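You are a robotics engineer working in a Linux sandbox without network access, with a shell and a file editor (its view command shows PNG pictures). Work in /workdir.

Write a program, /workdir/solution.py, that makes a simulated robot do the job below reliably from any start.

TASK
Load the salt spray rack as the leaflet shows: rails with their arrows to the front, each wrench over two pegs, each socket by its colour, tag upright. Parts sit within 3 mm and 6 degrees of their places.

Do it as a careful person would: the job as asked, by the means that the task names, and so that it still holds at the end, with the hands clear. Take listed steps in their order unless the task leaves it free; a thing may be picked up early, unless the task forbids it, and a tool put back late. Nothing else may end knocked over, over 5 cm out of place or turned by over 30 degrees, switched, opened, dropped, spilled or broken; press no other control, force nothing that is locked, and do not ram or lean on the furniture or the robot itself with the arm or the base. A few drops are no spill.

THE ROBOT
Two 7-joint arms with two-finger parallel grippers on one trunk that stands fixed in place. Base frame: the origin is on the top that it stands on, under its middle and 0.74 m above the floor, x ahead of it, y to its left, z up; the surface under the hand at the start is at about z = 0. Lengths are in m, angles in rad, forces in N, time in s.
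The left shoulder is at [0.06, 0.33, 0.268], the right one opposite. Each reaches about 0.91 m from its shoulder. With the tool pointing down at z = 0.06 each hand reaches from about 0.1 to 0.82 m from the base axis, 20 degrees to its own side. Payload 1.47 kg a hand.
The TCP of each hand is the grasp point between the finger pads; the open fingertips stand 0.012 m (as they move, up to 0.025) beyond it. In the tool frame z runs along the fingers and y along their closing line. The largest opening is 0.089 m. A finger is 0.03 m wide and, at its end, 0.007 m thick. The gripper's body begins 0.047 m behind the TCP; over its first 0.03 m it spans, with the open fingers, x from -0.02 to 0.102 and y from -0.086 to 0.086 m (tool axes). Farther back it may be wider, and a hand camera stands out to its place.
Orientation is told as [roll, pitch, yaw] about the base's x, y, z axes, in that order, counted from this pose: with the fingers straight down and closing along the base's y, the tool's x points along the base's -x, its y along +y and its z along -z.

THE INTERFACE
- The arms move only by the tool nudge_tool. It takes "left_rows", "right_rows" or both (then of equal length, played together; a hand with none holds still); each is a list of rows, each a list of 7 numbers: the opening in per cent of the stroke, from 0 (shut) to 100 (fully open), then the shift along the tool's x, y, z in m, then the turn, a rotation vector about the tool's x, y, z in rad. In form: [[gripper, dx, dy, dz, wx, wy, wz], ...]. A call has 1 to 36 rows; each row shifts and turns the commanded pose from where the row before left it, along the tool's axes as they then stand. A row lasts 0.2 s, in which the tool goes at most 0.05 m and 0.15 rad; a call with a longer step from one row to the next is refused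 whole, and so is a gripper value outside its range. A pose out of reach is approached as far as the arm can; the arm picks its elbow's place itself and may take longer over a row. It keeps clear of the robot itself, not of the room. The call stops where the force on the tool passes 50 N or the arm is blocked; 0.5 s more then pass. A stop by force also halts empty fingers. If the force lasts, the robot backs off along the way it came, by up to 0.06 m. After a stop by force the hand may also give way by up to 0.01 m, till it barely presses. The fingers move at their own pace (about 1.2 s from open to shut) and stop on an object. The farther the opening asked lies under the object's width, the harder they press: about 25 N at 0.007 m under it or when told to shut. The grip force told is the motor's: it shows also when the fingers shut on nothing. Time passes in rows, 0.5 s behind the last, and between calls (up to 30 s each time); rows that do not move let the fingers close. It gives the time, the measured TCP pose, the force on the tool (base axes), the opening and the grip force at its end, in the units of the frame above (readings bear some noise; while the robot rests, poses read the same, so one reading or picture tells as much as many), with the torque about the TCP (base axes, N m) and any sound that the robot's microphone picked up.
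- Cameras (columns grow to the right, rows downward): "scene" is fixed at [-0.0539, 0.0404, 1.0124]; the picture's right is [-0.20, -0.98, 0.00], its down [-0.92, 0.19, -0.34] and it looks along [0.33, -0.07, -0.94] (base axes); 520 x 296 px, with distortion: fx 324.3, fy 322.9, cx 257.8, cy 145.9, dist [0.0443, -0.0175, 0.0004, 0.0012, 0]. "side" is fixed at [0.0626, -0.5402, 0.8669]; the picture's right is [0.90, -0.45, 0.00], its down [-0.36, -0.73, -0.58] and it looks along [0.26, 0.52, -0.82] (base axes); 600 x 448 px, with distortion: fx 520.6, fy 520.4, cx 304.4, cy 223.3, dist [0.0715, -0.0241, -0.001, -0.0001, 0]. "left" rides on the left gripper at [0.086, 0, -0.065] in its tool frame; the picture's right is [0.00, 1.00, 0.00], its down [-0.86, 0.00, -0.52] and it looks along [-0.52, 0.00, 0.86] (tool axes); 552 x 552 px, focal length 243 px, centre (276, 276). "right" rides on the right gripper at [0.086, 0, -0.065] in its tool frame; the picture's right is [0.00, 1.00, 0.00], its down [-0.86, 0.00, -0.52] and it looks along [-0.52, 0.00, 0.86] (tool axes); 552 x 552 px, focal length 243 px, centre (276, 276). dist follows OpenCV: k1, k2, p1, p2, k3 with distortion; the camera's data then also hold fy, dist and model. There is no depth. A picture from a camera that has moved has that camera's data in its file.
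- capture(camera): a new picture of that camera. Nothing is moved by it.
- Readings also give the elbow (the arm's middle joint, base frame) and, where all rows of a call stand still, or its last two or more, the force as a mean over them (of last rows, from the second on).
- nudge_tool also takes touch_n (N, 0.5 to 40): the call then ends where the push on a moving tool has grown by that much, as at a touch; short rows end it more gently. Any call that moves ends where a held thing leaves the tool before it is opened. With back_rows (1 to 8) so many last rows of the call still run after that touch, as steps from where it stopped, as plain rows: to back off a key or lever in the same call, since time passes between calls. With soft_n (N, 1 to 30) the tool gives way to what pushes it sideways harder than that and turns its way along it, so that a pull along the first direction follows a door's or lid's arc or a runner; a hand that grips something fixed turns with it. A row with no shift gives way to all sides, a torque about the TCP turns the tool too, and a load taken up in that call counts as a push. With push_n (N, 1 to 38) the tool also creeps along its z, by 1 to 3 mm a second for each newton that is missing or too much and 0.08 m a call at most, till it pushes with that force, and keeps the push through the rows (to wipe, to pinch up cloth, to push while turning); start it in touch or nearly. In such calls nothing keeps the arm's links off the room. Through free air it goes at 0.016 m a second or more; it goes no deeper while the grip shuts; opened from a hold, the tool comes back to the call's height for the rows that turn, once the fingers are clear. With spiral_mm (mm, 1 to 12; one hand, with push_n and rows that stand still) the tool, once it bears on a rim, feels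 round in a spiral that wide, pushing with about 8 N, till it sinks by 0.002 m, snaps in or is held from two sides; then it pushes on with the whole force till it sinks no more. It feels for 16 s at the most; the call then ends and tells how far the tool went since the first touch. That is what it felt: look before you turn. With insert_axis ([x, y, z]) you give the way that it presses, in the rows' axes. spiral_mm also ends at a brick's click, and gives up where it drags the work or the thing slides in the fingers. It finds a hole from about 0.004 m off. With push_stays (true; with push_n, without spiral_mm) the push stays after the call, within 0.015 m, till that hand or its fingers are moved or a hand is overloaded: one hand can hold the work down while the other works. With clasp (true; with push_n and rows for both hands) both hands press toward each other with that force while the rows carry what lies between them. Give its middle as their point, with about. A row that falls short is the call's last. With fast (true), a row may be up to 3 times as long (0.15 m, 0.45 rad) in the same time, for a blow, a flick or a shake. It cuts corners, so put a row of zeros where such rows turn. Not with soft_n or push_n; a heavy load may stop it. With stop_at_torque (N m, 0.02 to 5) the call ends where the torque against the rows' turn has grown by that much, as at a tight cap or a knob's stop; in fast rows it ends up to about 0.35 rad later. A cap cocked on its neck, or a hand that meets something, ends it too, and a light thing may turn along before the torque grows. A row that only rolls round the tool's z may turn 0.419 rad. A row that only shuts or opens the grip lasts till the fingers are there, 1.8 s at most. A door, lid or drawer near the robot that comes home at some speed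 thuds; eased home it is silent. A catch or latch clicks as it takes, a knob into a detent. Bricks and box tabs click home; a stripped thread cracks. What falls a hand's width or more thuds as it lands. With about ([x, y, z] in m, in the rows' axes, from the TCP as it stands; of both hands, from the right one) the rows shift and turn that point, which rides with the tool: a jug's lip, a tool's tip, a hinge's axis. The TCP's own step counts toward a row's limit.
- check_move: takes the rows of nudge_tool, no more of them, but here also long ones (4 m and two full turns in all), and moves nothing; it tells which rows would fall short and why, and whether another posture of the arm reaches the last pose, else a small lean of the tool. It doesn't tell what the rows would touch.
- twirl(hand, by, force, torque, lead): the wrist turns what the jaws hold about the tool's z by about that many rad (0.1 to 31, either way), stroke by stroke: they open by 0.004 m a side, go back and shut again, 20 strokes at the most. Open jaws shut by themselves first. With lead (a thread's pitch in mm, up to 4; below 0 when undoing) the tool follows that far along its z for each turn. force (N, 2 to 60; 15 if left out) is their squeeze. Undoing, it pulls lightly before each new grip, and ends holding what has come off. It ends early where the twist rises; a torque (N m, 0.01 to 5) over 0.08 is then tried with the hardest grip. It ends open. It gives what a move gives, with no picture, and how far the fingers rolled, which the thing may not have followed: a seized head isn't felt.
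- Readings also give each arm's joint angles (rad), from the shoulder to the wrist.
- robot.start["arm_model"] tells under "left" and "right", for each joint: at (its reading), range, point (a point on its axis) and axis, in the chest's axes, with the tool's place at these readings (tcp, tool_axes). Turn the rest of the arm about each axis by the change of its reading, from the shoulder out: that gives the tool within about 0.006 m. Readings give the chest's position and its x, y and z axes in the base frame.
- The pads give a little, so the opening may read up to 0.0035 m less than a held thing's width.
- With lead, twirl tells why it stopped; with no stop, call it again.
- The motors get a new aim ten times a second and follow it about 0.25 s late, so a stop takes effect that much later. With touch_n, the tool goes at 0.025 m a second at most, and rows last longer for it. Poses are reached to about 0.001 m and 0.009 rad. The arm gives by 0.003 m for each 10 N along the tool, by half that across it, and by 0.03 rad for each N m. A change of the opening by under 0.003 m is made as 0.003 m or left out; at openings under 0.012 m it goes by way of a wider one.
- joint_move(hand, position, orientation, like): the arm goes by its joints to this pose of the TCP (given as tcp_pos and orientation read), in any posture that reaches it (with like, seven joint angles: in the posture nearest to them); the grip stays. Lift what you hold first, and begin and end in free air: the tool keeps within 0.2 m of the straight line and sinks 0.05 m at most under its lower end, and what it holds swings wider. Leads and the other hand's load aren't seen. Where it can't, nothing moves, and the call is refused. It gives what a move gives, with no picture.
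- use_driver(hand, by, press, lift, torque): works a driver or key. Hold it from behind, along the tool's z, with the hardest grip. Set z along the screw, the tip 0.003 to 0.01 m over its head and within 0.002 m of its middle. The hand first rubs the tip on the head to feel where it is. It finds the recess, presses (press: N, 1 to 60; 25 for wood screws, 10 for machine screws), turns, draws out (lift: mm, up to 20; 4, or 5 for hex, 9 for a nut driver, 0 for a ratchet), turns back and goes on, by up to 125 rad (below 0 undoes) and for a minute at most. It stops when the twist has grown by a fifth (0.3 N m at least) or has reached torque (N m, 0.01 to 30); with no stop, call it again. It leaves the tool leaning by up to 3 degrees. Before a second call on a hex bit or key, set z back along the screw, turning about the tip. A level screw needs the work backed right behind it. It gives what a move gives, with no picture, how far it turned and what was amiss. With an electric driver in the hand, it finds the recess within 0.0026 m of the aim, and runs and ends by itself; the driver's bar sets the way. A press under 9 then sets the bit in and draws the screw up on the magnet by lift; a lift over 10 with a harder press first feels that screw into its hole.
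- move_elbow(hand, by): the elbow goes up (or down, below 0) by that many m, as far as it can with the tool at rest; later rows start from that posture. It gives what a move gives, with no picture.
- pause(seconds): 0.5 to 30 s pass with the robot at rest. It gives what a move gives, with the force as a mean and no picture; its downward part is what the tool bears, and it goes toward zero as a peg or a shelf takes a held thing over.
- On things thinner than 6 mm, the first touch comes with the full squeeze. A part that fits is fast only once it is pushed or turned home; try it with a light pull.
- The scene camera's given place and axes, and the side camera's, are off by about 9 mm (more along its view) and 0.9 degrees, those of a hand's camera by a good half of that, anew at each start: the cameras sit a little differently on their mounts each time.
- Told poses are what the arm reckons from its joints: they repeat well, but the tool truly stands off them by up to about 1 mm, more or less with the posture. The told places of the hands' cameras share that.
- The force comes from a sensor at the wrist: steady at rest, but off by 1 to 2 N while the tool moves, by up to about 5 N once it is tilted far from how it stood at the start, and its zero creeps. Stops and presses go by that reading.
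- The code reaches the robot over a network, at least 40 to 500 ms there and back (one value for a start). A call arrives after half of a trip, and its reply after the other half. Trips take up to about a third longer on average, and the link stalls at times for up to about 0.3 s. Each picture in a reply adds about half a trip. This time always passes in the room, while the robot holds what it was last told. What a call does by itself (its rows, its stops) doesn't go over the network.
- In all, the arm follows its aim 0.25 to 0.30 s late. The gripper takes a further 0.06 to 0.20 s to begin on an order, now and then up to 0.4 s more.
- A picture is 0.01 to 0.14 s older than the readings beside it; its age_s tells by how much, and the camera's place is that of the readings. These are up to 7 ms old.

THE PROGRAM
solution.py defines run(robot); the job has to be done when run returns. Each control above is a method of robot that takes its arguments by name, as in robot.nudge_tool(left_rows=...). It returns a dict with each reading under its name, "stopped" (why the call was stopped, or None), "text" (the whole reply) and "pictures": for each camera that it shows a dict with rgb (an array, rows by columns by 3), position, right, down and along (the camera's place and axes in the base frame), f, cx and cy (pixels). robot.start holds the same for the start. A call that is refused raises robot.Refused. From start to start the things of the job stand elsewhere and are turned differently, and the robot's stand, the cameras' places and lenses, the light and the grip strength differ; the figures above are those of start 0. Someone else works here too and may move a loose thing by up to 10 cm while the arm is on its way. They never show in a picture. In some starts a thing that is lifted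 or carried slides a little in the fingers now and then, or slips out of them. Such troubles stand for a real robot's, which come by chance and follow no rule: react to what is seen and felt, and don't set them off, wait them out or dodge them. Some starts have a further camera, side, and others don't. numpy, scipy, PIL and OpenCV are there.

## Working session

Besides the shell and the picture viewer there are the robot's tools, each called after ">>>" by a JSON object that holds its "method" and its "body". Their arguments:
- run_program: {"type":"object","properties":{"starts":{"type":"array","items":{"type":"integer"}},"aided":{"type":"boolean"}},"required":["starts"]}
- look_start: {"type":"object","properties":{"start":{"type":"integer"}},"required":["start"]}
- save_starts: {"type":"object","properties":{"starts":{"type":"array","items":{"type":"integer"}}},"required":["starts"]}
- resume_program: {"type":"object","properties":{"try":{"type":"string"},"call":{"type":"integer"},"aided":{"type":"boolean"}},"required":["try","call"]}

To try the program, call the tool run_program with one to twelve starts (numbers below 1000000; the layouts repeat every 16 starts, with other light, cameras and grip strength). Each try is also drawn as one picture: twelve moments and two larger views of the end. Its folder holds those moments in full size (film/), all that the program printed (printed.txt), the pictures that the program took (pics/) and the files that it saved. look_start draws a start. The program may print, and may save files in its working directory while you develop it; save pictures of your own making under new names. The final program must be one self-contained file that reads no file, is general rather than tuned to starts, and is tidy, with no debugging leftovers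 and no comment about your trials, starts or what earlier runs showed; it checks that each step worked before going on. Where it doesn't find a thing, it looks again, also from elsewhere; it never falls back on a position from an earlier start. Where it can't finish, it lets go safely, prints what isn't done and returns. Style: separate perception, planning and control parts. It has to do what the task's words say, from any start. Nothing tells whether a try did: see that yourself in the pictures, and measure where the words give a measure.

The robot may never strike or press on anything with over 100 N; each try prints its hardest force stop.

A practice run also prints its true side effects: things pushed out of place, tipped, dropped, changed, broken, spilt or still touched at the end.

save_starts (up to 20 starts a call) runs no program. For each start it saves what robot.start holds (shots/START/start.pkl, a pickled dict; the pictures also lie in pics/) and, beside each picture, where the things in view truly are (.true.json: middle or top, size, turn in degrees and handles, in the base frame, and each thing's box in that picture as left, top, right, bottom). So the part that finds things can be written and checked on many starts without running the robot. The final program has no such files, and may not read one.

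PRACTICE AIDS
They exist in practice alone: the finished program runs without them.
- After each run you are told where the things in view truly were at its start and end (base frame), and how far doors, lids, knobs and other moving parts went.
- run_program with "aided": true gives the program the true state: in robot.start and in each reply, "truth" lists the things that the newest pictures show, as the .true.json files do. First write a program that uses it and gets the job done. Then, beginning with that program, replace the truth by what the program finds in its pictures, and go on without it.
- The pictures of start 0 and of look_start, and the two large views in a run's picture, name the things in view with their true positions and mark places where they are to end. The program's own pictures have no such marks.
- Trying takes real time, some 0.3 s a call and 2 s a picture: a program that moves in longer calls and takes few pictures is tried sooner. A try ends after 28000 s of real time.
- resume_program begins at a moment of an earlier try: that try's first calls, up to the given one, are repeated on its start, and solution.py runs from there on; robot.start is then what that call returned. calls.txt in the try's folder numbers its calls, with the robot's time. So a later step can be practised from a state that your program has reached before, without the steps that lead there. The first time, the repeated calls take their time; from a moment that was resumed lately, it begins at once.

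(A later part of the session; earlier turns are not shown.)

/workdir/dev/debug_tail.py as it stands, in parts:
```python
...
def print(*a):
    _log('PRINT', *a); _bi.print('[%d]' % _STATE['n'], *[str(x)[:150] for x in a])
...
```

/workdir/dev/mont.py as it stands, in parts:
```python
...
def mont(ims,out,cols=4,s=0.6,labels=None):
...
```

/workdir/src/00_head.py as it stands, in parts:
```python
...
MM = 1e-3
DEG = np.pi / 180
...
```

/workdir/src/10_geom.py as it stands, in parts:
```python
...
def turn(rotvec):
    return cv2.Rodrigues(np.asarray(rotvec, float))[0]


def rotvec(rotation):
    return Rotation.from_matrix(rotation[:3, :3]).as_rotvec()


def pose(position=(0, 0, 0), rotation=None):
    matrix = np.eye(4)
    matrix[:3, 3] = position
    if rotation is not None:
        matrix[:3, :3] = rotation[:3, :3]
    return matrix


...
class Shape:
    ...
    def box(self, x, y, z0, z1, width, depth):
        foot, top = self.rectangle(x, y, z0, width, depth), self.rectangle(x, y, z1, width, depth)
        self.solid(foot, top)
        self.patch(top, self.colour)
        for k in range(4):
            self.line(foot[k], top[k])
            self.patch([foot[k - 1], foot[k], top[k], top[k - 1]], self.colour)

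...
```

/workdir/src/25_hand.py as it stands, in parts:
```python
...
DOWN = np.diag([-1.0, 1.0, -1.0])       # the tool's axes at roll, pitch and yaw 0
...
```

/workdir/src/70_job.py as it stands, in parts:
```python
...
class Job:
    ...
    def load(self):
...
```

```bash
cd /workdir; n=$(grep -n "plan tag" runs/012_start21/log.txt | head -1 | cut -d: -f1); sed -n "$n,\$p" runs/012_start21/log.txt | cut -c1-170 | head -40
```

```text
[277 532.9] plan tag 1 final cost 0.79 gap 17 lean 0/1 tw -1.8/-1.7 [0.546, 0.219, 0.052]
[279 540.4] straighten left [-1.22  0.89  2.26  2.02 -0.66  1.75 -1.34] [ 0.47 -0.4  -0.01  2.08  0.    1.46 -2.  ]
[282 544.6]    match tag 0.73 3 [-0.03  0.69 -0.6   0.22  0.18 -0.05]
[282 544.6] plan tag 1 final cost 0.53 gap 17 lean 0/1 tw -1.8/-1.7 [0.546, 0.22, 0.052]
[283 549.3]    path left {'touch_n': 6} err [-0.64  0.98 -0.85 -0.23 -0.22  0.06] F [ 0.4  0.2 -0.3] gap 17.1
[284 550.8]    path left {'touch_n': 6} err [ 0.46 -0.02 -0.05  0.41  0.16  0.06] F [ 0.1  0.1 -0.4] gap 17.1
[286 552.1]    match tag 0.51 3 [0.11 0.24 0.   0.   0.   0.  ]
[286 552.1] picked tag gap 3.8/4.0 held-plan [-0.04 -0.12 -0.04  0.32  0.29 -0.05] F [-0.1  0.1 -0.3] q [ 0.32  0.37 -0.09  2.12  0.04  0.66 -1.83]
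[287 554.1]    path left  err [ 0.   -0.1   0.2  -0.05  0.03  0.11] F [ 0.2  0.3 -0.6] gap 3.8
[289 560.4]    path left  err [-1.32  2.85 -0.35 -0.02  0.06 -0.27] F [ 0.4  0.4 -0.5] gap 3.8
[290 560.4]    match tag 0.70 5 ('tool', array([ 0.76,  0.34, -2.05, -0.57,  2.68,  0.2 ]))
[290 560.4]    match rack 0.79 3 [-0.11 -0.07  0.29 -0.41 -0.03 -0.01]
[291 563.0]    path left  err [-0.36  0.12  0.08  0.05 -0.28  0.05] F [ 0.5  0.3 -0.4] gap 3.8
[292 564.3]    path left  err [ 0.74 -0.18  0.38 -0.26  0.46  0.15] F [ 0.4  0.5 -0.5] gap 3.8
[293 565.6]    path left  err [-0.46  0.02 -0.92  0.11 -0.28 -0.46] F [ 0.6  0.3 -0.4] gap 3.8
[294 565.6]    match tag 0.66 5 ('tool', array([ 2.37, -0.3 ,  2.33, -0.62, -2.65, -0.02]))
[294 565.6]    match rack 0.71 3 [ 0.15 -0.22  0.76 -0.19 -0.42 -0.17]
[295 567.4]    path left  err [ 0.22 -0.58  1.06 -0.1  -0.11  0.37] F [ 0.3  0.2 -0.3] gap 3.8
[296 568.7]    path left  err [ 0.62  0.12 -0.14  0.06  0.41 -0.14] F [ 0.4  0.1 -0.3] gap 3.8
[297 570.0]    path left  err [-0.48  0.62 -0.24 -0.1  -0.1  -0.15] F [ 0.2  0.4 -0.3] gap 3.8
[298 571.3]    path left  err [ 0.32 -0.68 -0.24  0.42 -0.26  0.38] F [ 0.2  0.4 -0.2] gap 3.8
[299 571.3]    match tag 0.50 5 ('tool', array([ 4.28,  0.53, -1.12, -0.89,  2.52,  0.13]))
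[299 571.3]    match rack 0.70 3 [-0.22  0.15  0.07 -0.01 -0.08  0.01]
[300 573.1]    path left  err [-0.38  0.27  0.1  -0.29  0.2  -0.08] F [ 0.3  0.4 -0.2] gap 3.8
[301 574.4]    path left  err [ 0.62 -0.03  0.    0.18  0.1  -0.06] F [ 0.3  0.3 -0.3] gap 3.8
[302 575.7]    path left  err [-0.38  0.17 -0.1   0.13 -0.42 -0.06] F [ 0.2  0.5 -0.3] gap 3.8
[303 575.7]    match tag 0.32 5 ('tool', array([ 1.77,  0.44,  2.  , -0.53,  3.22, -0.3 ]))
[303 575.7]    match rack 0.69 3 [-0.02  0.19 -0.18  0.05  0.09  0.08]
[304 577.4]    path left  err [-0.44 -0.57 -0.01 -0.22  0.36  0.14] F [ 0.4  0.7 -0.2] gap 3.8
[305 578.7]    path left  err [-0.34  0.33 -0.11  0.08 -0.26  0.06] F [0.5 0.6 0. ] gap 3.8
[306 580.0]    path left  err [ 0.86 -0.27 -0.21 -0.04  0.08 -0.24] F [0.3 0.3 0.1] gap 3.8
[307 580.0]    match tag 0.20 5 ('tool', array([ 4.27,  0.49,  0.33, -1.42, -0.33,  0.09]))
[307 580.0] PRINT Trying again: the tag is not seen in the hand.
[309 583.8]    path left  err [-0.6   1.    0.1  -0.06 -0.   -0.01] F [ 0.6  0.2 -0.1] gap 16.8
[315 596.3] search [('tag', [125.0, -78.0, 12.0, -2.0, 10.0, 1.0])]
[315 596.3] plan tag 1 final cost 1.40 gap 17 lean 10/0 tw 1.3/1.4 [0.134, -0.076, 0.066]
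[318 604.2]    match tag 0.76 3 [-3.63  0.29 -0.01  1.09 -1.72 -0.07]
[318 604.2] plan tag 1 final cost 1.17 gap 17 lean 8/0 tw 1.3/1.4 [0.128, -0.077, 0.058]
[319 609.7]    path left {'touch_n': 6} err [-0.61 -1.16  0.21 -0.42  0.49 -0.31] F [-0.3 -0.1 -0.2] gap 17.1
[320 611.4]    path left {'touch_n': 6} err [ 0.29  0.64 -0.29  0.49 -0.3   0.24] F [-0.2  0.  -0.8] gap 17.1
```

View /workdir/runs/012_start0/film.png

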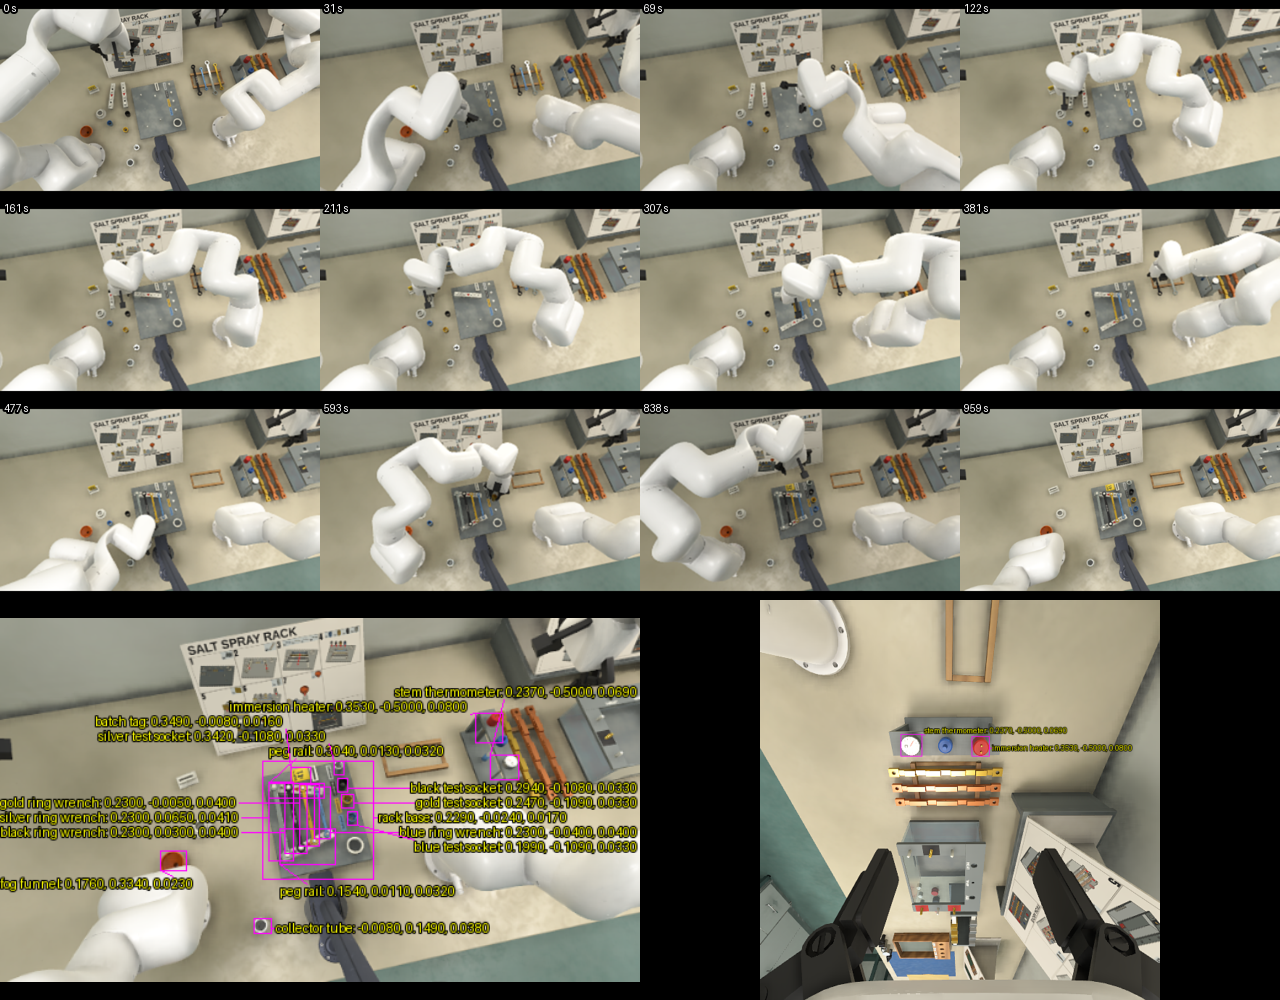

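```bash
cd /workdir; cat dev/mont.py; python3 -c "
import sys; sys.path.insert(0,'dev')
import cv2,numpy as np
ims=[cv2.imread('runs/012_start0/pics/%03d_left.png'%n) for n in (329,333,337,344)]
ims=[cv2.resize(i[170:420,150:400],None,fx=2,fy=2,interpolation=cv2.INTER_CUBIC) for i in ims]
cv2.imwrite('v/a.png',np.vstack([np.hstack(ims[:2]),np.hstack(ims[2:])]))
"; ls runs/012_start0/pics | tail -12
```

```text
import pickle,numpy as np,cv2,sys
def mont(ims,out,cols=4,s=0.6,labels=None):
    o=[]
    for i,im in enumerate(ims):
        im=cv2.resize(np.ascontiguousarray(im),None,fx=s,fy=s,interpolation=cv2.INTER_AREA if s<1 else cv2.INTER_CUBIC)
        cv2.putText(im,str(labels[i] if labels is not None else i),(4,16),0,0.55,(255,0,0),2); o.append(im)
    H=max(i.shape[0] for i in o);W=max(i.shape[1] for i in o)
    o=[cv2.copyMakeBorder(i,0,H-i.shape[0],0,W-i.shape[1],0) for i in o]
    while len(o)%cols:o.append(o[0]*0)
    cv2.imwrite(out,np.vstack([np.hstack(o[i:i+cols]) for i in range(0,len(o),cols)])[...,::-1])
401_left.json
401_left.png
406_left.json
406_left.png
411_left.json
411_left.png
415_left.json
415_left.png
417_left.json
417_left.png
420_left.json
420_left.png[ WARN:0@0.013] global loadsave.cpp:275 findDecoder imread_('runs/012_start0/pics/329_left.png'): can't open/read file: check file path/integrity
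[ WARN:0@0.014] global loadsave.cpp:275 findDecoder imread_('runs/012_start0/pics/333_left.png'): can't open/read file: check file path/integrity
[ WARN:0@0.014] global loadsave.cpp:275 findDecoder imread_('runs/012_start0/pics/337_left.png'): can't open/read file: check file path/integrity
[ WARN:0@0.014] global loadsave.cpp:275 findDecoder imread_('runs/012_start0/pics/344_left.png'): can't open/read file: check file path/integrity
Traceback (most recent call last):
  File "<string>", line 5, in <module>
    ims=[cv2.resize(i[170:420,150:400],None,fx=2,fy=2,interpolation=cv2.INTER_CUBIC) for i in ims]
                    ~^^^^^^^^^^^^^^^^^
TypeError: 'NoneType' object is not subscriptable
```

View /workdir/v/a.png

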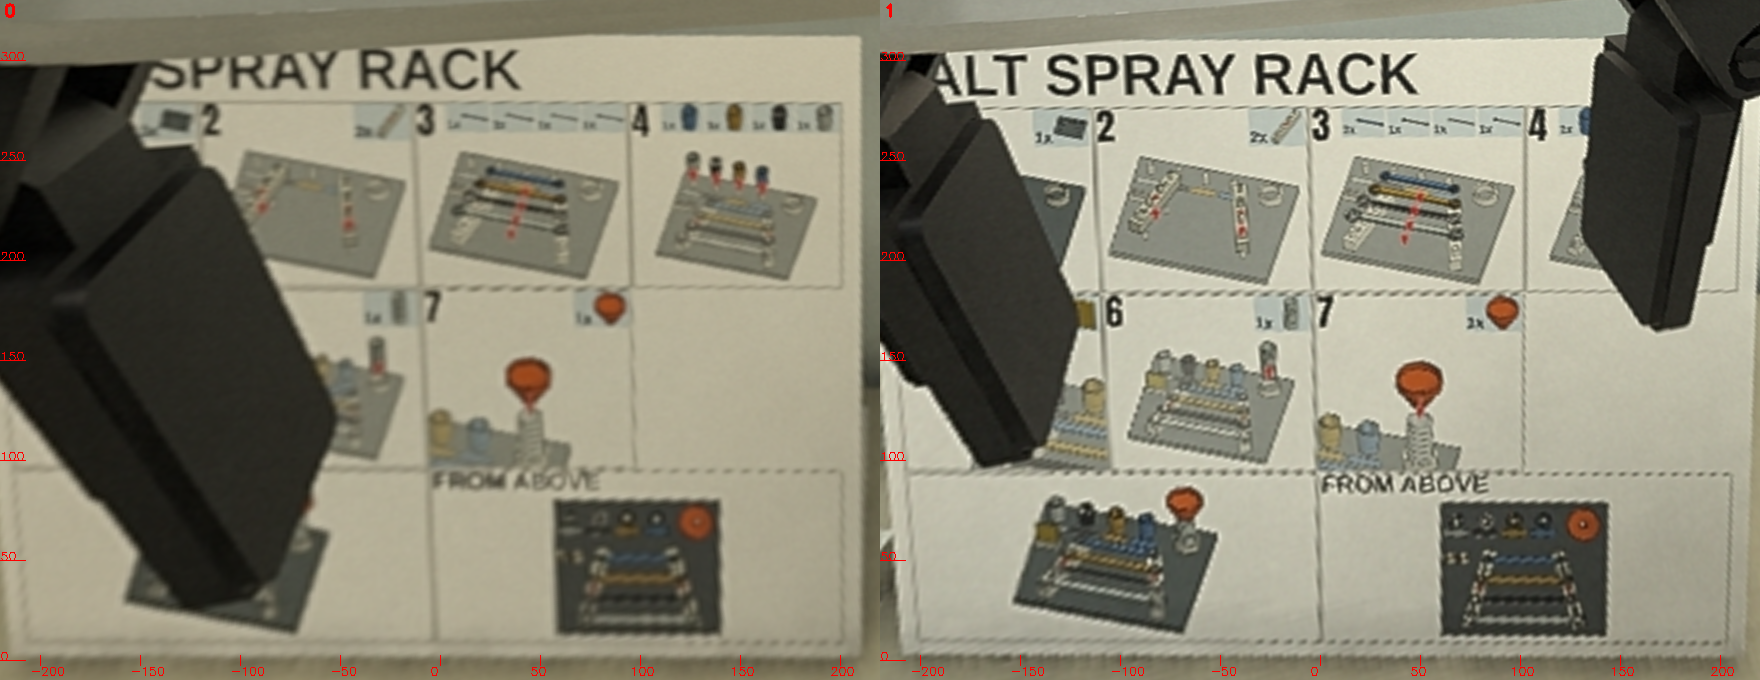

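```bash
cd /workdir; head -14 runs/012_start0/calls.txt | cut -c1-150; tail -5 runs/012_start0/calls.txt | cut -c1-150; wc -l runs/012_start0/calls.txt; python3 -c "
import pickle
R=pickle.load(open('runs/012_start0/rec.pkl','rb'))
print(len(R),[ (i,r[0]) for i,r in enumerate(R[:16])])
print(sum(r[0]=='capture' for r in R), R[3][2].keys(), R[3][2]['pictures'].keys())
"; ls runs/012_start0/pics/*.png | wc -l
```

```text
1 2.0 s nudge_tool
2 3.5 s nudge_tool
3 7.3 s joint_move
4 8.8 s joint_move
5 11.8 s nudge_tool
6 12.1 s capture
7 15.6 s nudge_tool
8 15.9 s capture
9 19.0 s nudge_tool
10 19.3 s capture
11 23.7 s nudge_tool
12 24.0 s capture
13 27.7 s nudge_tool
14 28.0 s capture
378 866.5 s nudge_tool
379 895.6 s nudge_tool
380 922.2 s nudge_tool
381 953.7 s nudge_tool
382 959.2 s nudge_tool
382 runs/012_start0/calls.txt
383 [(0, 'start'), (1, 'nudge_tool'), (2, 'nudge_tool'), (3, 'joint_move'), (4, 'joint_move'), (5, 'nudge_tool'), (6, 'capture'), (7, 'nudge_tool'), (8, 'capture'), (9, 'nudge_tool'), (10, 'capture'), (11, 'nudge_tool'), (12, 'capture'), (13, 'nudge_tool'), (14, 'capture'), (15, 'nudge_tool')]
100 dict_keys(['stopped', 'text', 'time_s', 'left_tcp_pos', 'left_orientation', 'left_wrist_force', 'left_wrist_torque', 'left_finger_gap', 'left_grip_force', 'left_joint angles', 'left_elbow', 'right_tcp_pos', 'right_orientation', 'right_wrist_force', 'right_wrist_torque', 'right_finger_gap', 'right_grip_force', 'right_joint angles', 'right_elbow', 'chest position', 'chest axes', 'pictures']) dict_keys([])
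104
```

```bash
cd /workdir; cat >> dev/lib.py <<'EOF'
def load_run(d):
    """records of a debug run, with rgb attached to the captures"""
    d=d if d.startswith('/') else '/workdir/runs/'+d
    R=pickle.load(open(d+'/rec.pkl','rb')); files=sorted((f for f in glob.glob(d+'/pics/*.png') if not os.path.basename(f).startswith('000')),key=lambda f:int(os.path.basename(f).split('_')[0]))
    caps=[r for r in R if r[0]=='capture']
    for r,f in zip(caps,files):
        p=r[2]['pictures'][r[1]['camera']]; p['file']=f
    return R
def rgb_of(R,n):
    p=R[n][2]['pictures'][R[n][1]['camera']]
    if 'rgb' not in p: p['rgb']=cv2.imread(p['file'])[...,::-1].copy()
    return p['rgb']
def crops(R,ns,out,box=(150,170,400,420),s=2,cols=2):
    mont([rgb_of(R,n)[box[1]:box[3],box[0]:box[2]] for n in ns],out,cols,s,ns)
EOF
cd dev; python3 -c "
from lib import *
R=load_run('012_start0'); crops(R,[329,333,337,344],'/workdir/v/a.png')"
```

```text
(no output)
```

View /workdir/v/a.png

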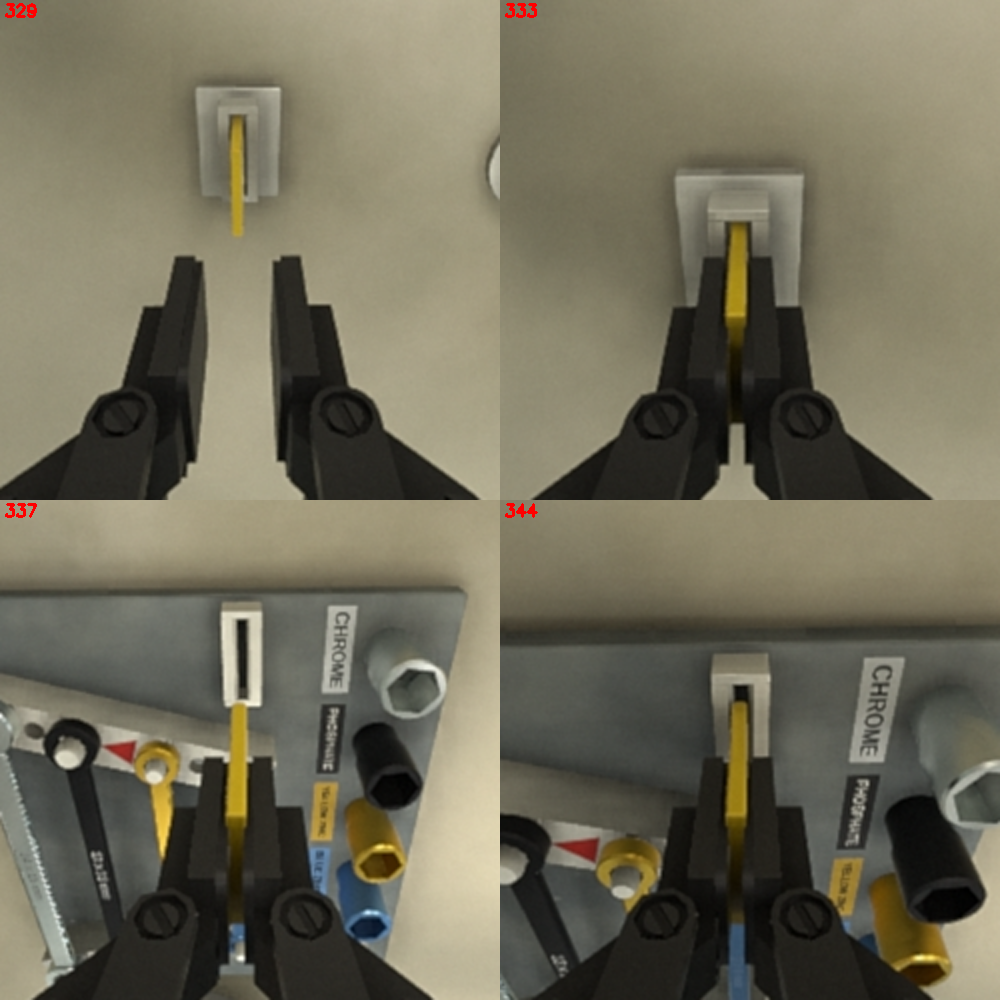

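```bash
cd /workdir; for s in 0 1 3 21; do echo == $s; grep -E "picked|'tool'|left the|PRINT" runs/012_start$s/log.txt | awk '/picked/{printf "\n%s %s %s %s %s|", $1,$4,$5,$6,$7; c=0; next} /tool.,/{c++; if(c<=2){ sub(/.*match/,""); gsub(/[a-z(),\x27\[\]]/,""); gsub(/ +/," "); printf "%s |", $0}; next} /STOPPED/{printf " SLIP%s", $1; next} {printf " P"}' ; echo; done
```

```text
== 0

[42 rail gap 21.8/22.0 held-plan| 0.82 5 -0.08 -0.99 0.49 -0.29 0.13 0.12 | 0.82 5 -0.06 -0.05 -0.17 -0.05 0.01 0.03 | P
[76 rail gap 21.8/22.0 held-plan| 0.81 5 0.26 -0.84 -0.02 -0.18 0.02 0.02 | 0.80 5 -0.13 0.26 0.09 0.06 -0.03 0.08 |
[96 blue wrench gap 9.0/7.5| 0.67 5 1.3 0.87 -1.02 -0.06 0.44 0.17 | 0.71 5 0.09 0.14 -0.35 -0.28 0.18 -0.34 |
[119 gold wrench gap 10.1/9.0| 0.69 5 1.57 0.69 -1.96 0.14 0.9 0.03 | 0.75 5 -1.05 0.24 1.99 -0.04 -1.31 0.05 | P
[169 black wrench gap 11.3/10.3| 0.77 5 0.32 1.04 -1.12 0.07 0.29 -0.  | 0.76 5 0.15 0.06 0.04 0.08 -0.04 -0.16 |
[189 silver wrench gap 12.1/11.6| 0.72 5 0.3 1.4 -0.11 -0.35 -0.16 -0.02 | 0.70 5 0.06 0.18 -0.17 -0.45 -0.07 -0.13 |
[209 silver socket gap 25.4/25.4| 0.56 5 -3.43 0.1 0.78 -0.17 2.62 0.05 | 0.46 5 -0.66 0.05 0.34 -0.03 0.16 0.01 |
[236 black socket gap 25.0/25.4| 0.74 5 0.91 -0.07 -0.71 -0.03 -2.63 -0.  | 0.73 5 -1.04 0.05 0.05 0.02 0.31 0.  |
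[260 gold socket gap 25.7/25.4| 0.64 5 -3.21 -0.16 3.8 -0.23 7.16 0.09 | 0.63 5 0.21 -0.06 -0.29 -0.04 -0.06 0.02 |
[293 blue socket gap 25.7/25.4| 0.60 5 -0.88 -0.04 1.4 0.01 5.34 -0.01 | 0.64 5 -1.38 -0.11 2.27 -0.37 2. 0.14 |
[333 tag gap 3.9/4.0 held-plan| 0.61 5 -0.1 -0. -2.28 0.28 2.33 -0.07 | 0.63 5 2.39 0.18 0.05 0.17 2.9 -0.07 | P P P P P P P P
== 1

[40 rail gap 22.1/22.0 held-plan| 0.78 5 -0.65 -0.98 0.18 -0.25 -0.24 0.04 | 0.80 5 0.15 -0.08 -0.26 0.12 0.05 0.01 |
[68 rail gap 22.1/22.0 held-plan| 0.75 5 0.02 -1.51 0.28 -0.07 -0.05 -0.04 | 0.76 5 0.09 0.05 -0.17 0.14 0.02 0.01 |
[92 blue wrench gap 8.9/7.5| 0.58 5 1.07 0.04 0.56 -0.37 0.39 -0.05 | 0.57 5 -0.54 -0.08 0. -0.06 -0.55 0.09 |
[116 gold wrench gap 10.1/9.0| 0.61 5 1.2 0.35 0.48 -0.25 0.69 0.29 | 0.57 5 -0.04 -0.08 0.19 0.42 -0.08 -0.22 |
[136 black wrench gap 11.3/10.3| 0.61 5 0.13 0.16 -0.04 0.08 -0.06 0.12 | 0.63 5 0.22 -0.29 -0.02 0.37 0.12 -0.15 |
[168 silver wrench gap 12.5/11.6| 0.58 5 -0.32 0.22 -0.19 -0.17 0.25 0.08 | 0.61 5 0.25 0.58 -0.32 -0.1 -0.15 0.06 | P
[214 silver socket gap 25.7/25.4| SLIP[216 P P P P P
== 3

[40 rail gap 22.0/22.0 held-plan| 0.77 5 -0.23 0.17 -0.41 -0.08 -0.06 -0.01 | 0.78 5 0.04 -0.16 0.26 0.07 0.02 -0.  |
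[59 rail gap 22.0/22.0 held-plan| 0.79 5 0.01 0.19 -0.03 0.13 0.11 0.01 | 0.80 5 -0.08 -0.3 -0.09 0.02 -0.1 0.09 |
[83 blue wrench gap 8.8/7.5| 0.50 5 1.26 0.45 -1.13 0.57 0.08 0.1  | 0.57 5 0.04 0.12 0.25 0.13 0.05 -0.44 |
[107 gold wrench gap 10.0/9.0| SLIP[110 P P P P P P P P
== 21

[40 rail gap 22.0/22.0 held-plan| 0.75 5 0.47 0.22 -0.29 -0.11 -0.1 0.02 | 0.78 5 -0.04 -0.05 0.22 0.05 -0.01 -0.05 |
[62 rail gap 22.0/22.0 held-plan| 0.82 5 1.09 0.5 3.97 0.12 0.12 0.01 | 0.83 5 -0.05 0.08 0.07 -0.15 0.03 -0.02 |
[86 blue wrench gap 8.8/7.5| 0.68 5 -0.08 0.33 0.32 0.59 -0.01 -0.32 | 0.70 5 -0.48 -0.33 0.76 -0.11 -0.67 0.13 |
[106 gold wrench gap 10.1/9.0| 0.71 5 0.35 0.18 -0.02 0.48 -0.06 -0.04 | 0.72 5 -0.15 0.17 -0.76 0.35 0.52 -0.17 |
[126 black wrench gap 11.2/10.3| 0.72 5 -0.5 -0.09 0.45 0.52 -0.08 -0.36 | 0.72 5 0.32 0.07 0.33 0.61 -0.19 0.11 |
[146 silver wrench gap 12.3/11.6| 0.61 5 0.28 0.02 -0.39 0.25 0.17 0.07 | 0.61 5 -0.51 0.08 0.12 -0.35 -0.16 0.03 |
[182 silver socket gap 23.4/25.4| 0.69 5 -0.5 -0.21 0.63 -0.12 -0.4 -0.  | 0.64 5 -0.23 0.05 -0.48 -0.33 0.03 -0.01 |
[202 black socket gap 24.8/25.4| 0.66 5 -3.14 0.32 2.53 -0.19 5.16 0.01 | 0.69 5 -0.29 0.04 0.01 0.13 -0.01 -0.01 |
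[222 gold socket gap 25.5/25.4| 0.68 5 -0.5 0.01 -0.03 0.02 -0.17 -0.  | 0.70 5 -0.25 -0.3 0.13 -0.14 -0.21 0.  |
[242 blue socket gap 24.8/25.4| SLIP[244 P
[260 blue socket gap 23.4/25.4| 0.69 5 -1.71 0.3 2.23 -0.03 -1.85 -0.06 | 0.66 5 0.09 -0.02 -0.31 -0.04 -0.13 -0.08 |
[286 tag gap 3.8/4.0 held-plan| 0.70 5 0.76 0.34 -2.05 -0.57 2.68 0.2  | 0.66 5 2.37 -0.3 2.33 -0.62 -2.65 -0.02 | P
[322 tag gap 3.8/4.0 held-plan| 0.65 5 0.9 0.17 -0.8 -0.32 -1.48 -0.03 | 0.57 5 3.48 0.34 -0.4 0.22 2.96 -0.34 | P
[359 tag gap 3.8/4.0 held-plan| 0.64 5 2.29 0.06 -3.81 -0.09 5.31 -0.16 | 0.69 5 6.12 0.12 -0.36 -1.39 -4.09 0.08 | P
[393 tag gap 3.8/4.0 held-plan| 0.70 5 -1.41 -0.27 -5.28 0.03 4.83 -0.47 | 0.65 5 0.31 -0.17 -0.62 -0.12 -1.14 -0.1  | P P
```

```bash
cd /workdir; sed -n '/picked gold socket/,/let go gold socket/p' runs/012_start0/log.txt | grep -E "picked|socket" | cut -c1-150; cd dev;  python3 -c "
from lib import *
R=load_run('012_start0'); 
ns=[n for n in range(255,290) if R[n][0]=='capture']; print(ns)
crops(R,ns[:6],'/workdir/v/a.png',box=(190,240,360,420),s=2.5,cols=3)"
```

```text
[260 581.1] picked gold socket gap 25.7/25.4 held-plan [-1.2  -0.38  0.86 -0.24  0.09 -0.21] F [-0.2  0.  -0.1] q [ 0.92 -0.35  0.05  2.98  0.26  0.75
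[264 588.7]    match gold socket 0.64 5 ('tool', array([-3.21, -0.16,  3.8 , -0.23,  7.16,  0.09]))
[269 596.0]    match gold socket 0.63 5 ('tool', array([ 0.21, -0.06, -0.29, -0.04, -0.06,  0.02]))
[272 601.0]    match gold socket 0.61 5 ('tool', array([ 0.01, -0.3 ,  0.37,  0.1 , -0.  , -0.05]))
[276 606.1]    match gold socket 0.69 5 ('tool', array([ 2.1 ,  0.4 , -3.1 ,  0.03, -2.92, -0.01]))
[281 612.8]    match gold socket 0.67 5 ('tool', array([ 0.  , -0.04, -0.63,  0.03, -0.07, -0.01]))
[286 623.5]    match gold socket 0.58 3 [-0.09 -0.21 -0.11  2.4   3.26 -0.02]
[286 623.5] let go gold socket [  0.1    0.21  -0.11  -5.09   3.81 179.88]
[256, 260, 264, 269, 272, 276, 281, 286, 289]
```

View /workdir/v/a.png

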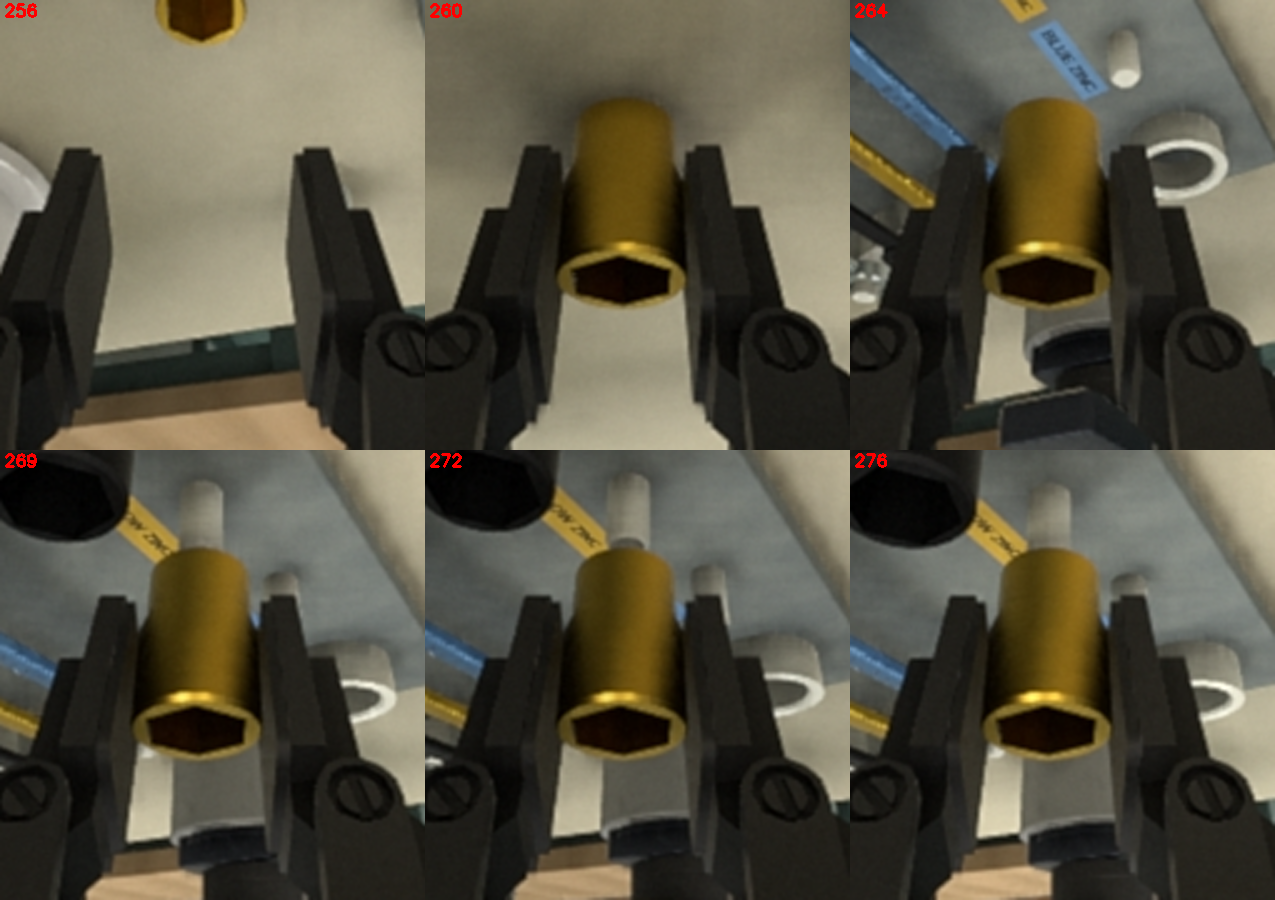

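```bash
cd /workdir/dev; cat > cmd.py <<'EOF'
from lib import *
R=load_run(sys.argv[1]); a,b=int(sys.argv[2]),int(sys.argv[3])
def tool(r,s): return pose(r[s+'_tcp_pos'],Rotation.from_euler('xyz',r[s+'_orientation']).as_matrix()@DOWN)
C={s:tool(R[a-1][2],s) for s in ('left','right')}; last=dict(C)
for n in range(a,b):
    name,kw,r=R[n]
    if name!='nudge_tool': continue
    for s in C:
        if s+'_rows' in kw:
            M=last[s]
            for row in kw[s+'_rows']:
                st=pose(row[1:4],turn(row[4:])); C[s]=C[s]@st; M=M@st
            T=tool(r,s); d=lambda A:np.r_[(T[:3,3]-A[:3,3])/MM,rotvec(T[:3,:3]@A[:3,:3].T)/DEG].round(2)
            print(n,len(kw[s+'_rows']),'chain',d(C[s]),'reset',d(M),'stop' if r['stopped'] else ''); last[s]=T
EOF
python3 cmd.py 012_start0 338 367
```

```text
Traceback (most recent call last):
  File "/workdir/dev/cmd.py", line 4, in <module>
    C={s:tool(R[a-1][2],s) for s in ('left','right')}; last=dict(C)
         ~~~~^^^^^^^^^^^^^
  File "/workdir/dev/cmd.py", line 3, in tool
    def tool(r,s): return pose(r[s+'_tcp_pos'],Rotation.from_euler('xyz',r[s+'_orientation']).as_matrix()@DOWN)
                               ~^^^^^^^^^^^^^^
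KeyError: 'left_tcp_pos'
```

```bash
cd /workdir/dev; python3 cmd.py 012_start0 339 367; python3 -c "
from lib import *
R=load_run('012_start0'); print(R[337][2]); print(R[338][2]['text'])"
```

```text
339 3 chain [ 0.03 -0.27  0.68 -0.04  0.36  0.03] reset [ 0.03 -0.27  0.68 -0.04  0.36  0.03] 
340 3 chain [-0.04  0.46  0.06  0.32  0.14  0.03] reset [-0.07  0.73 -0.62  0.36 -0.21  0.01] 
342 3 chain [ 0.06 -0.38  0.22  0.22  0.1   0.1 ] reset [ 0.1  -0.83  0.16 -0.1  -0.05  0.06] 
343 3 chain [ 0.26 -0.22  0.09  0.12  0.05  0.16] reset [ 0.2   0.17 -0.14 -0.1  -0.05  0.06] 
345 3 chain [-0.25  0.14  0.38  0.29  0.09 -0.13] reset [-0.52  0.36  0.29  0.17  0.05 -0.29] 
346 3 chain [0.43 0.4  0.46 0.46 0.14 0.09] reset [0.68 0.26 0.09 0.17 0.05 0.22] 
347 3 chain [-0.28  0.16  0.45  0.17  0.36  0.36] reset [-0.72 -0.24 -0.01 -0.29  0.22  0.27] 
348 3 chain [ 0.1  -0.67  0.54  0.28 -0.05  0.08] reset [ 0.38 -0.84  0.09  0.11 -0.41 -0.29] 
350 3 chain [-0.37 -0.47  0.56 -0.04  0.13 -0.08] reset [-0.47  0.21  0.01 -0.32  0.18 -0.15] 
351 3 chain [ 0.05 -0.47  0.47  0.15  0.19  0.27] reset [ 0.43  0.01 -0.09  0.19  0.06  0.34] 
352 3 chain [ 0.48 -0.46  0.38  0.29  0.25  0.11] reset [ 0.43  0.01 -0.09  0.13  0.06 -0.16] 
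354 3 chain [-0.2   0.4   0.7   0.16  0.03 -0.03] reset [-0.7   0.88  0.32 -0.13 -0.22 -0.14] 
355 3 chain [ 0.1  -0.22  0.11  0.13  0.22 -0.19] reset [ 0.3  -0.62 -0.58 -0.03  0.19 -0.16] 
356 3 chain [ 0.31 -0.74  0.13  0.22  0.41  0.15] reset [ 0.2  -0.52  0.02  0.09  0.19  0.34] 
358 3 chain [ 0.46 -0.08  0.53  0.12  0.19  0.2 ] reset [ 0.15  0.67  0.36 -0.1  -0.22  0.05] 
359 3 chain [ 0.21 -0.5   0.29  0.03 -0.03  0.25] reset [-0.25 -0.43 -0.24 -0.1  -0.22  0.05] 
360 3 chain [ 0.36 -0.13  0.15 -0.02  0.27 -0.17] reset [ 0.15  0.37 -0.14 -0.05  0.3  -0.42] 
361 3 chain [-0.09  0.15  0.01  0.34 -0.05 -0.07] reset [-0.45  0.27 -0.14  0.36 -0.32  0.1 ] 
363 3 chain [ 0.15 -0.25 -0.03  0.24  0.41 -0.04] reset [ 0.24 -0.4  -0.03 -0.1   0.46  0.03] 
364 3 chain [-0.01 -0.35  0.45  0.1   0.35 -0.02] reset [-0.16 -0.1   0.47 -0.14 -0.06  0.03] 
365 3 chain [-0.18 -0.45  0.91 -0.05  0.29  0.01] reset [-0.16 -0.1   0.47 -0.14 -0.06  0.03] 
366 3 chain [0.06 0.24 0.18 0.27 0.13 0.03] reset [ 0.24  0.7  -0.73  0.32 -0.16  0.01] 
{'stopped': None, 'text': 'taken', 'taken': '', 'pictures': {'left': {'position': array([ 0.429, -0.042,  0.203]), 'right': array([ 0.003, -1.   ,  0.006]), 'down': array([-0.854,  0.001,  0.521]), 'along': array([-0.521, -0.006, -0.854]), 'f': 243.2, 'cx': 276.0, 'cy': 276.0, 'age_s': 0.046, 'file': '/workdir/runs/012_start0/pics/380_left.png'}}}
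time_s: 719.3
left_tcp_pos: [0.3423, -0.0429, 0.0723]
left_orientation: [0.011, -0.047, -3.138]
left_wrist_force: [-0.1, 0.4, -0.3]
left_mean force: [-0.18, 0.32, -0.3]
left_wrist_torque: [-0.06, -0.03, 0.0]
left_finger_gap: 0.0039
left_grip_force: 22.6
left_joint angles: [0.742, 0.25, 0.168, 2.22, 0.003, 0.696, 0.906]
left_elbow: [0.1439, 0.241, 0.5391]
right_tcp_pos: [0.323, -0.5192, 0.3591]
right_orientation: [0.0, 0.0, -1.569]
right_wrist_force: [0.3, 0.0, 0.3]
right_mean force: [0.28, -0.06, 0.36]
right_wrist_torque: [0.0, 0.06, -0.01]
right_finger_gap: 0.0889
right_grip_force: 0.0
right_joint angles: [-0.017, -0.583, -0.426, 2.138, -0.229, 1.546, -1.946]
right_elbow: [-0.0621, -0.35, 0.539]
left joints allow a turn about the tool's z of: [4.712, -2.269]
chest position: [-0.0, 0.0, 0.2678]
chest axes: [[1.0, 0.0, 0.0], [0.0, 1.0, 0.0], [0.0, 0.0, 1.0]]
```

```bash
cd /workdir/dev; python3 cmd.py 012_start21 99 150 | cut -c1-120
```

```text
101 13 chain [-0.25 -0.07  1.31 -0.08 -0.09 -0.05] reset [-0.25 -0.07  1.31 -0.08 -0.09 -0.05] 
103 18 chain [ 0.19 -0.74  0.66 -0.19 -0.2  -0.12] reset [ 0.32 -0.57 -0.64 -0.11 -0.11 -0.06] 
104 4 chain [-0.08  0.08  0.72 -0.3  -0.31 -0.18] reset [-0.28  0.83  0.06 -0.11 -0.11 -0.06] 
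105 1 chain [ 0.02  0.08  0.72 -0.3  -0.31 -0.18] reset [0.1 0.  0.  0.  0.  0. ] 
107 5 chain [ 0.42 -0.32  1.12 -0.3  -0.31 -0.18] reset [ 0.5 -0.5  0.4  0.   0.   0. ] 
108 5 chain [-0.    0.2   1.02 -0.3  -0.31 -0.18] reset [-0.1  0.2 -0.1  0.   0.   0. ] 
109 12 chain [-0.06 -0.35  0.21 -0.15 -0.09 -0.09] reset [-0.81 -0.99  1.19  0.15  0.22  0.1 ] 
111 7 chain [ 0.06 -0.31 -0.14 -0.13  0.04  0.06] reset [ 0.02  0.21 -0.35  0.02  0.13  0.15] 
112 3 chain [-0.03 -0.1  -0.69 -0.27 -0.36  0.21] reset [-0.08  0.21 -0.55 -0.14 -0.39  0.15] 
113 3 chain [-0.01 -0.09 -0.34 -0.31 -0.23 -0.16] reset [ 0.02  0.01  0.35 -0.04  0.13 -0.37] 
115 17 chain [ 0.51 -0.5   1.25 -0.02 -0.47  0.12] reset [ 0.44 -0.31  1.6   0.28 -0.24  0.28] 
116 1 chain [ 0.11 -0.9  -0.45 -0.02 -0.47  0.12] reset [-0.4 -0.4 -1.7  0.   0.   0. ] 
117 6 chain [-0.13 -0.89 -0.04 -0.02 -0.47  0.12] reset [-0.  -0.   0.4  0.   0.   0. ] 
118 5 chain [-0.04 -0.67 -0.34  0.09 -0.35  0.06] reset [ 0.5   0.2  -0.3   0.11  0.12 -0.06] 
121 9 chain [ 0.09 -0.77  0.41 -0.15  0.07  0.14] reset [-0.17 -0.23  0.44 -0.24  0.42  0.08] 
123 18 chain [ 0.95 -0.22  0.2  -0.03 -0.13  0.06] reset [ 0.96  0.74 -0.2   0.12 -0.2  -0.08] 
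124 4 chain [ 0.72 -0.29 -0.4   0.08 -0.22 -0.02] reset [-0.24 -0.06 -0.6   0.11 -0.09 -0.08] 
125 1 chain [ 0.82 -0.29 -0.3   0.09 -0.33 -0.02] reset [ 0.1   0.    0.1   0.01 -0.11 -0.  ] 
127 5 chain [ 1.    0.18 -0.5   0.09 -0.33 -0.02] reset [ 0.3  0.5 -0.2  0.   0.   0. ] 
128 5 chain [ 0.56 -0.21  0.3   0.09 -0.33 -0.02] reset [-0.1 -0.3  0.8  0.   0.   0. ] 
129 8 chain [ 0.79 -0.67 -0.75 -0.35 -0.13  0.29] reset [ 0.32 -0.45 -0.71 -0.44  0.2   0.31] 
131 6 chain [ 0.68 -0.45 -0.99 -0.3  -0.05  0.01] reset [-0.23  0.59 -0.23  0.05  0.07 -0.29] 
132 3 chain [ 0.55  0.13 -0.62 -0.14  0.03 -0.28] reset [-0.13  0.59  0.37  0.17  0.08 -0.29] 
133 3 chain [ 0.31 -0.08 -0.15  0.03  0.05 -0.06] reset [-0.23 -0.21  0.47  0.17  0.02  0.23] 
135 16 chain [ 1.06 -0.63  1.2   0.11  0.03  0.04] reset [ 0.76 -0.56  1.34  0.08 -0.02  0.1 ] stop
136 1 chain [ 0.96 -0.63  1.2   0.11  0.03  0.04] reset [-0.1  0.   0.   0.   0.   0. ] 
137 6 chain [ 0.37 -0.99  1.3   0.11  0.03  0.04] reset [-0.6 -0.3  0.1  0.   0.   0. ] 
138 5 chain [ 0.4  -1.18  1.6   0.1   0.14  0.1 ] reset [-0.   -0.1   0.3  -0.    0.11  0.06] 
141 10 chain [ 0.89 -1.38  1.15  0.19  0.06 -0.07] reset [ 0.2  -0.43  0.18  0.09 -0.08 -0.17] 
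143 18 chain [ 1.11 -0.55  0.47  0.11  0.   -0.13] reset [ 0.3   0.57 -0.69 -0.08 -0.06 -0.06] 
144 4 chain [ 1.21 -0.17  0.68  0.04 -0.05 -0.18] reset [ 0.1   0.37  0.21 -0.08 -0.06 -0.06] 
145 1 chain [ 1.31 -0.17  0.78  0.04 -0.11 -0.18] reset [ 0.1   0.    0.1   0.   -0.06 -0.  ] 
147 5 chain [ 1.47 -0.18  0.68  0.04 -0.11 -0.18] reset [ 0.2  0.  -0.1  0.   0.   0. ] 
148 5 chain [ 1.46 -0.62  0.78  0.04 -0.11 -0.18] reset [ 0.1 -0.4  0.1  0.   0.   0. ] 
149 10 chain [ 1.39 -1.05  0.85  0.24 -0.02 -0.  ] reset [-0.56 -0.72  0.13  0.2   0.09  0.18] 
```

```bash
cd /workdir; for s in 1 3 21; do echo == $s; grep -B3 -A7 -m1 "left the tool" runs/012_start$s/log.txt | cut -c1-220; done
```

```text
== 1
[214 452.3]    match silver socket 0.63 3 [-0.47  0.09  0.16  0.01  0.14  0.  ]
[214 452.3] picked silver socket gap 25.7/25.4 held-plan [-0.37 -0.37  0.23 -0.05 -0.17  0.08] F [-0.3  0.4  0.1] q [ 0.88  0.28  0.48  2.45  0.    0.18 -0.46]
[215 454.7]    path right  err [ 0.4  0.2 -0.4  0.   0.   0. ] F [-0.1  0.4 -0.8] gap 25.7
[216 456.3] STOPPED nudge_tool stopped in row 5 (right hand): the held thing left the tool; the commanded pose is now the measured one [('right_wrist_force', [-0.2, 0.4, -0.2]), ('right_wrist_torque', [-0.05, -0.03, 0.01
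[216 456.3]    path right  err [-0.5  0.1  0.8  0.   0.   0. ] F [-0.2  0.4 -0.2] gap 0.0
[216 456.3] PRINT Trying again: the right hand was stopped: stopped in row 5 (right hand): the held thing left the tool; the commanded pose is now the measured one.
[218 459.6]    path right  err [-0.6 -0.4 -0.2  0.   0.   0. ] F [-0.2  0.4 -0.2] gap 37.9
[224 475.1] search [('silver socket', [333.0, 29.0, 38.0, -1.0, 1.0, 42.0])]
[224 475.1] plan silver socket -1 final cost 0.48 gap 38 lean 1/0 tw -0.2/0.0 [0.333, 0.03, 0.081]
[227 483.4]    match silver socket 0.18 3 [-2.13 -0.02 -1.1  -0.28  1.99 -0.04]
[227 483.4]    match silver socket 0.17 5 [ -0.96  -3.     2.31 -10.77   1.31   0.05]
== 3
[107 216.8]    match gold wrench 0.55 3 [-0.22  0.4   0.2  -0.03 -0.07 -0.55]
[107 216.8] picked gold wrench gap 10.0/9.0 held-plan [ 0.11 -0.36 -0.03 -0.09  0.34  0.42] F [0.1 0.  0.2] q [ 0.4  -0.25 -0.56  2.88 -0.32  0.76 -0.07]
[108 218.6]    path right  err [ 0.   0.1 -0.1  0.   0.   0. ] F [ 0.2  0.1 -0.8] gap 10.0
[110 222.1] STOPPED nudge_tool stopped in row 7 (right hand): the held thing left the tool; the commanded pose is now the measured one [('right_wrist_force', [0.2, -0.1, 0.6]), ('right_wrist_torque', [0.02, 0.01, 0.01])]
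[110 222.1]    path right  err [  40.88 -216.23  -15.42   -0.49    0.44   66.31] F [ 0.2 -0.1  0.6] gap 0.0
[110 222.1] PRINT Trying again: the right hand was stopped: stopped in row 7 (right hand): the held thing left the tool; the commanded pose is now the measured one.
[112 225.2]    path right  err [ 0.4   0.3   0.1  -0.05 -0.1  -0.06] F [-0.1 -0.2 -0.1] gap 22.0
[118 238.9] search [('gold wrench', [307.0, -336.0, 18.0, 11.0, 8.0, -26.0])]
[118 238.9] PRINT Trying again: no way was found to take the gold wrench to its place.
[119 251.9]    path right  err [ 0.3   0.2  -0.1  -0.01 -0.21  0.11] F [ 0.  -0.1  0. ] gap 88.8
[119 251.9] PRINT Trying again: no way was found to take the gold wrench to its place.
== 21
[242 459.1]    match blue socket 0.71 3 [-0.58  0.27 -0.08 -0.03  0.11  0.15]
[242 459.1] picked blue socket gap 24.8/25.4 held-plan [-0.72 -0.53  0.33  0.05 -0.12 -0.16] F [-0.3 -0.2  0.1] q [ 0.4   0.46  0.35  2.04 -0.25  0.67  0.38]
[243 461.2]    path right  err [-0.6  0.  -0.7  0.   0.   0. ] F [-0.5 -0.7 -0.8] gap 24.8
[244 462.5] STOPPED nudge_tool stopped in row 5 (right hand): the held thing left the tool; the commanded pose is now the measured one [('right_wrist_force', [-0.4, 0.1, -0.7]), ('right_wrist_torque', [0.02, -0.06, 0.0])
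[244 462.5]    path right  err [-0.1 -0.8  0.   0.   0.   0. ] F [-0.4  0.1 -0.7] gap 0.0
[244 462.5] PRINT Trying again: the right hand was stopped: stopped in row 5 (right hand): the held thing left the tool; the commanded pose is now the measured one.
[246 465.5]    path right  err [0.1 0.6 0.1 0.  0.  0. ] F [-0.5 -0.2 -0.1] gap 38.1
[252 480.1] search [('blue socket', [450.0, -19.0, 11.0, 83.0, 16.0, 18.0])]
[252 480.1] plan blue socket 1 final cost 6.81 gap 38 lean 24/60 tw -0.4/-2.1 [0.464, -0.052, 0.034]
[256 495.1]    match blue socket 0.67 3 [ 0.35 -1.39  0.09 -1.39 -0.57  0.  ]
[256 495.1] plan blue socket 1 final cost 5.92 gap 38 lean 23/60 tw -0.4/-2.1 [0.464, -0.053, 0.034]
```

```bash
cd /workdir; sed -n '/^\[227 483.4\]    match silver socket 0.17/,$p' runs/012_start1/log.txt | cut -c1-170 | head -14; cd dev; python3 -c "
from lib import *
R=load_run('012_start1'); 
ns=[n for n in range(213,240) if R[n][0]=='capture']; print(ns)
R3=load_run('012_start3'); n3=[n for n in range(111,119) if R3[n][0]=='capture']
mont([rgb_of(R,n) for n in ns[1:]][:6]+[rgb_of(R3,n) for n in n3],'/workdir/v/a.png',3,0.8,ns[1:][:6]+n3)"
```

```text
[227 483.4]    match silver socket 0.17 5 [ -0.96  -3.     2.31 -10.77   1.31   0.05]
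[233 499.8] search [('silver socket', [356.0, 207.0, 35.0, 179.0, -0.0, 2.0])]
[233 499.8] PRINT Trying again: no way was found to take the silver socket to its place.
[234 531.7]    path right  err [-0.1 -0.1  0.2  0.   0.   0. ] F [-0.1  0.5 -0.1] gap 88.8
[234 531.7] PRINT Trying again: no way was found to take the silver socket to its place.
[235 563.2]    path right  err [-0.1  0.2 -0.   0.   0.   0. ] F [-0.2  0.5 -0.1] gap 88.8
[235 563.2] PRINT Trying again: no way was found to take the silver socket to its place.
[236 594.6]    path right  err [ 0.1  0.  -0.2  0.   0.   0. ] F [-0.1  0.4 -0.1] gap 88.8
[237 600.1] PRINT Not done: silver socket, black socket, gold socket, blue socket, tag, tube, funnel
[237 600.1] cpu 354Traceback (most recent call last):
  File "<string>", line 4, in <module>
    ns=[n for n in range(213,240) if R[n][0]=='capture']; print(ns)
                                     ~^^^
IndexError: list index out of range
```

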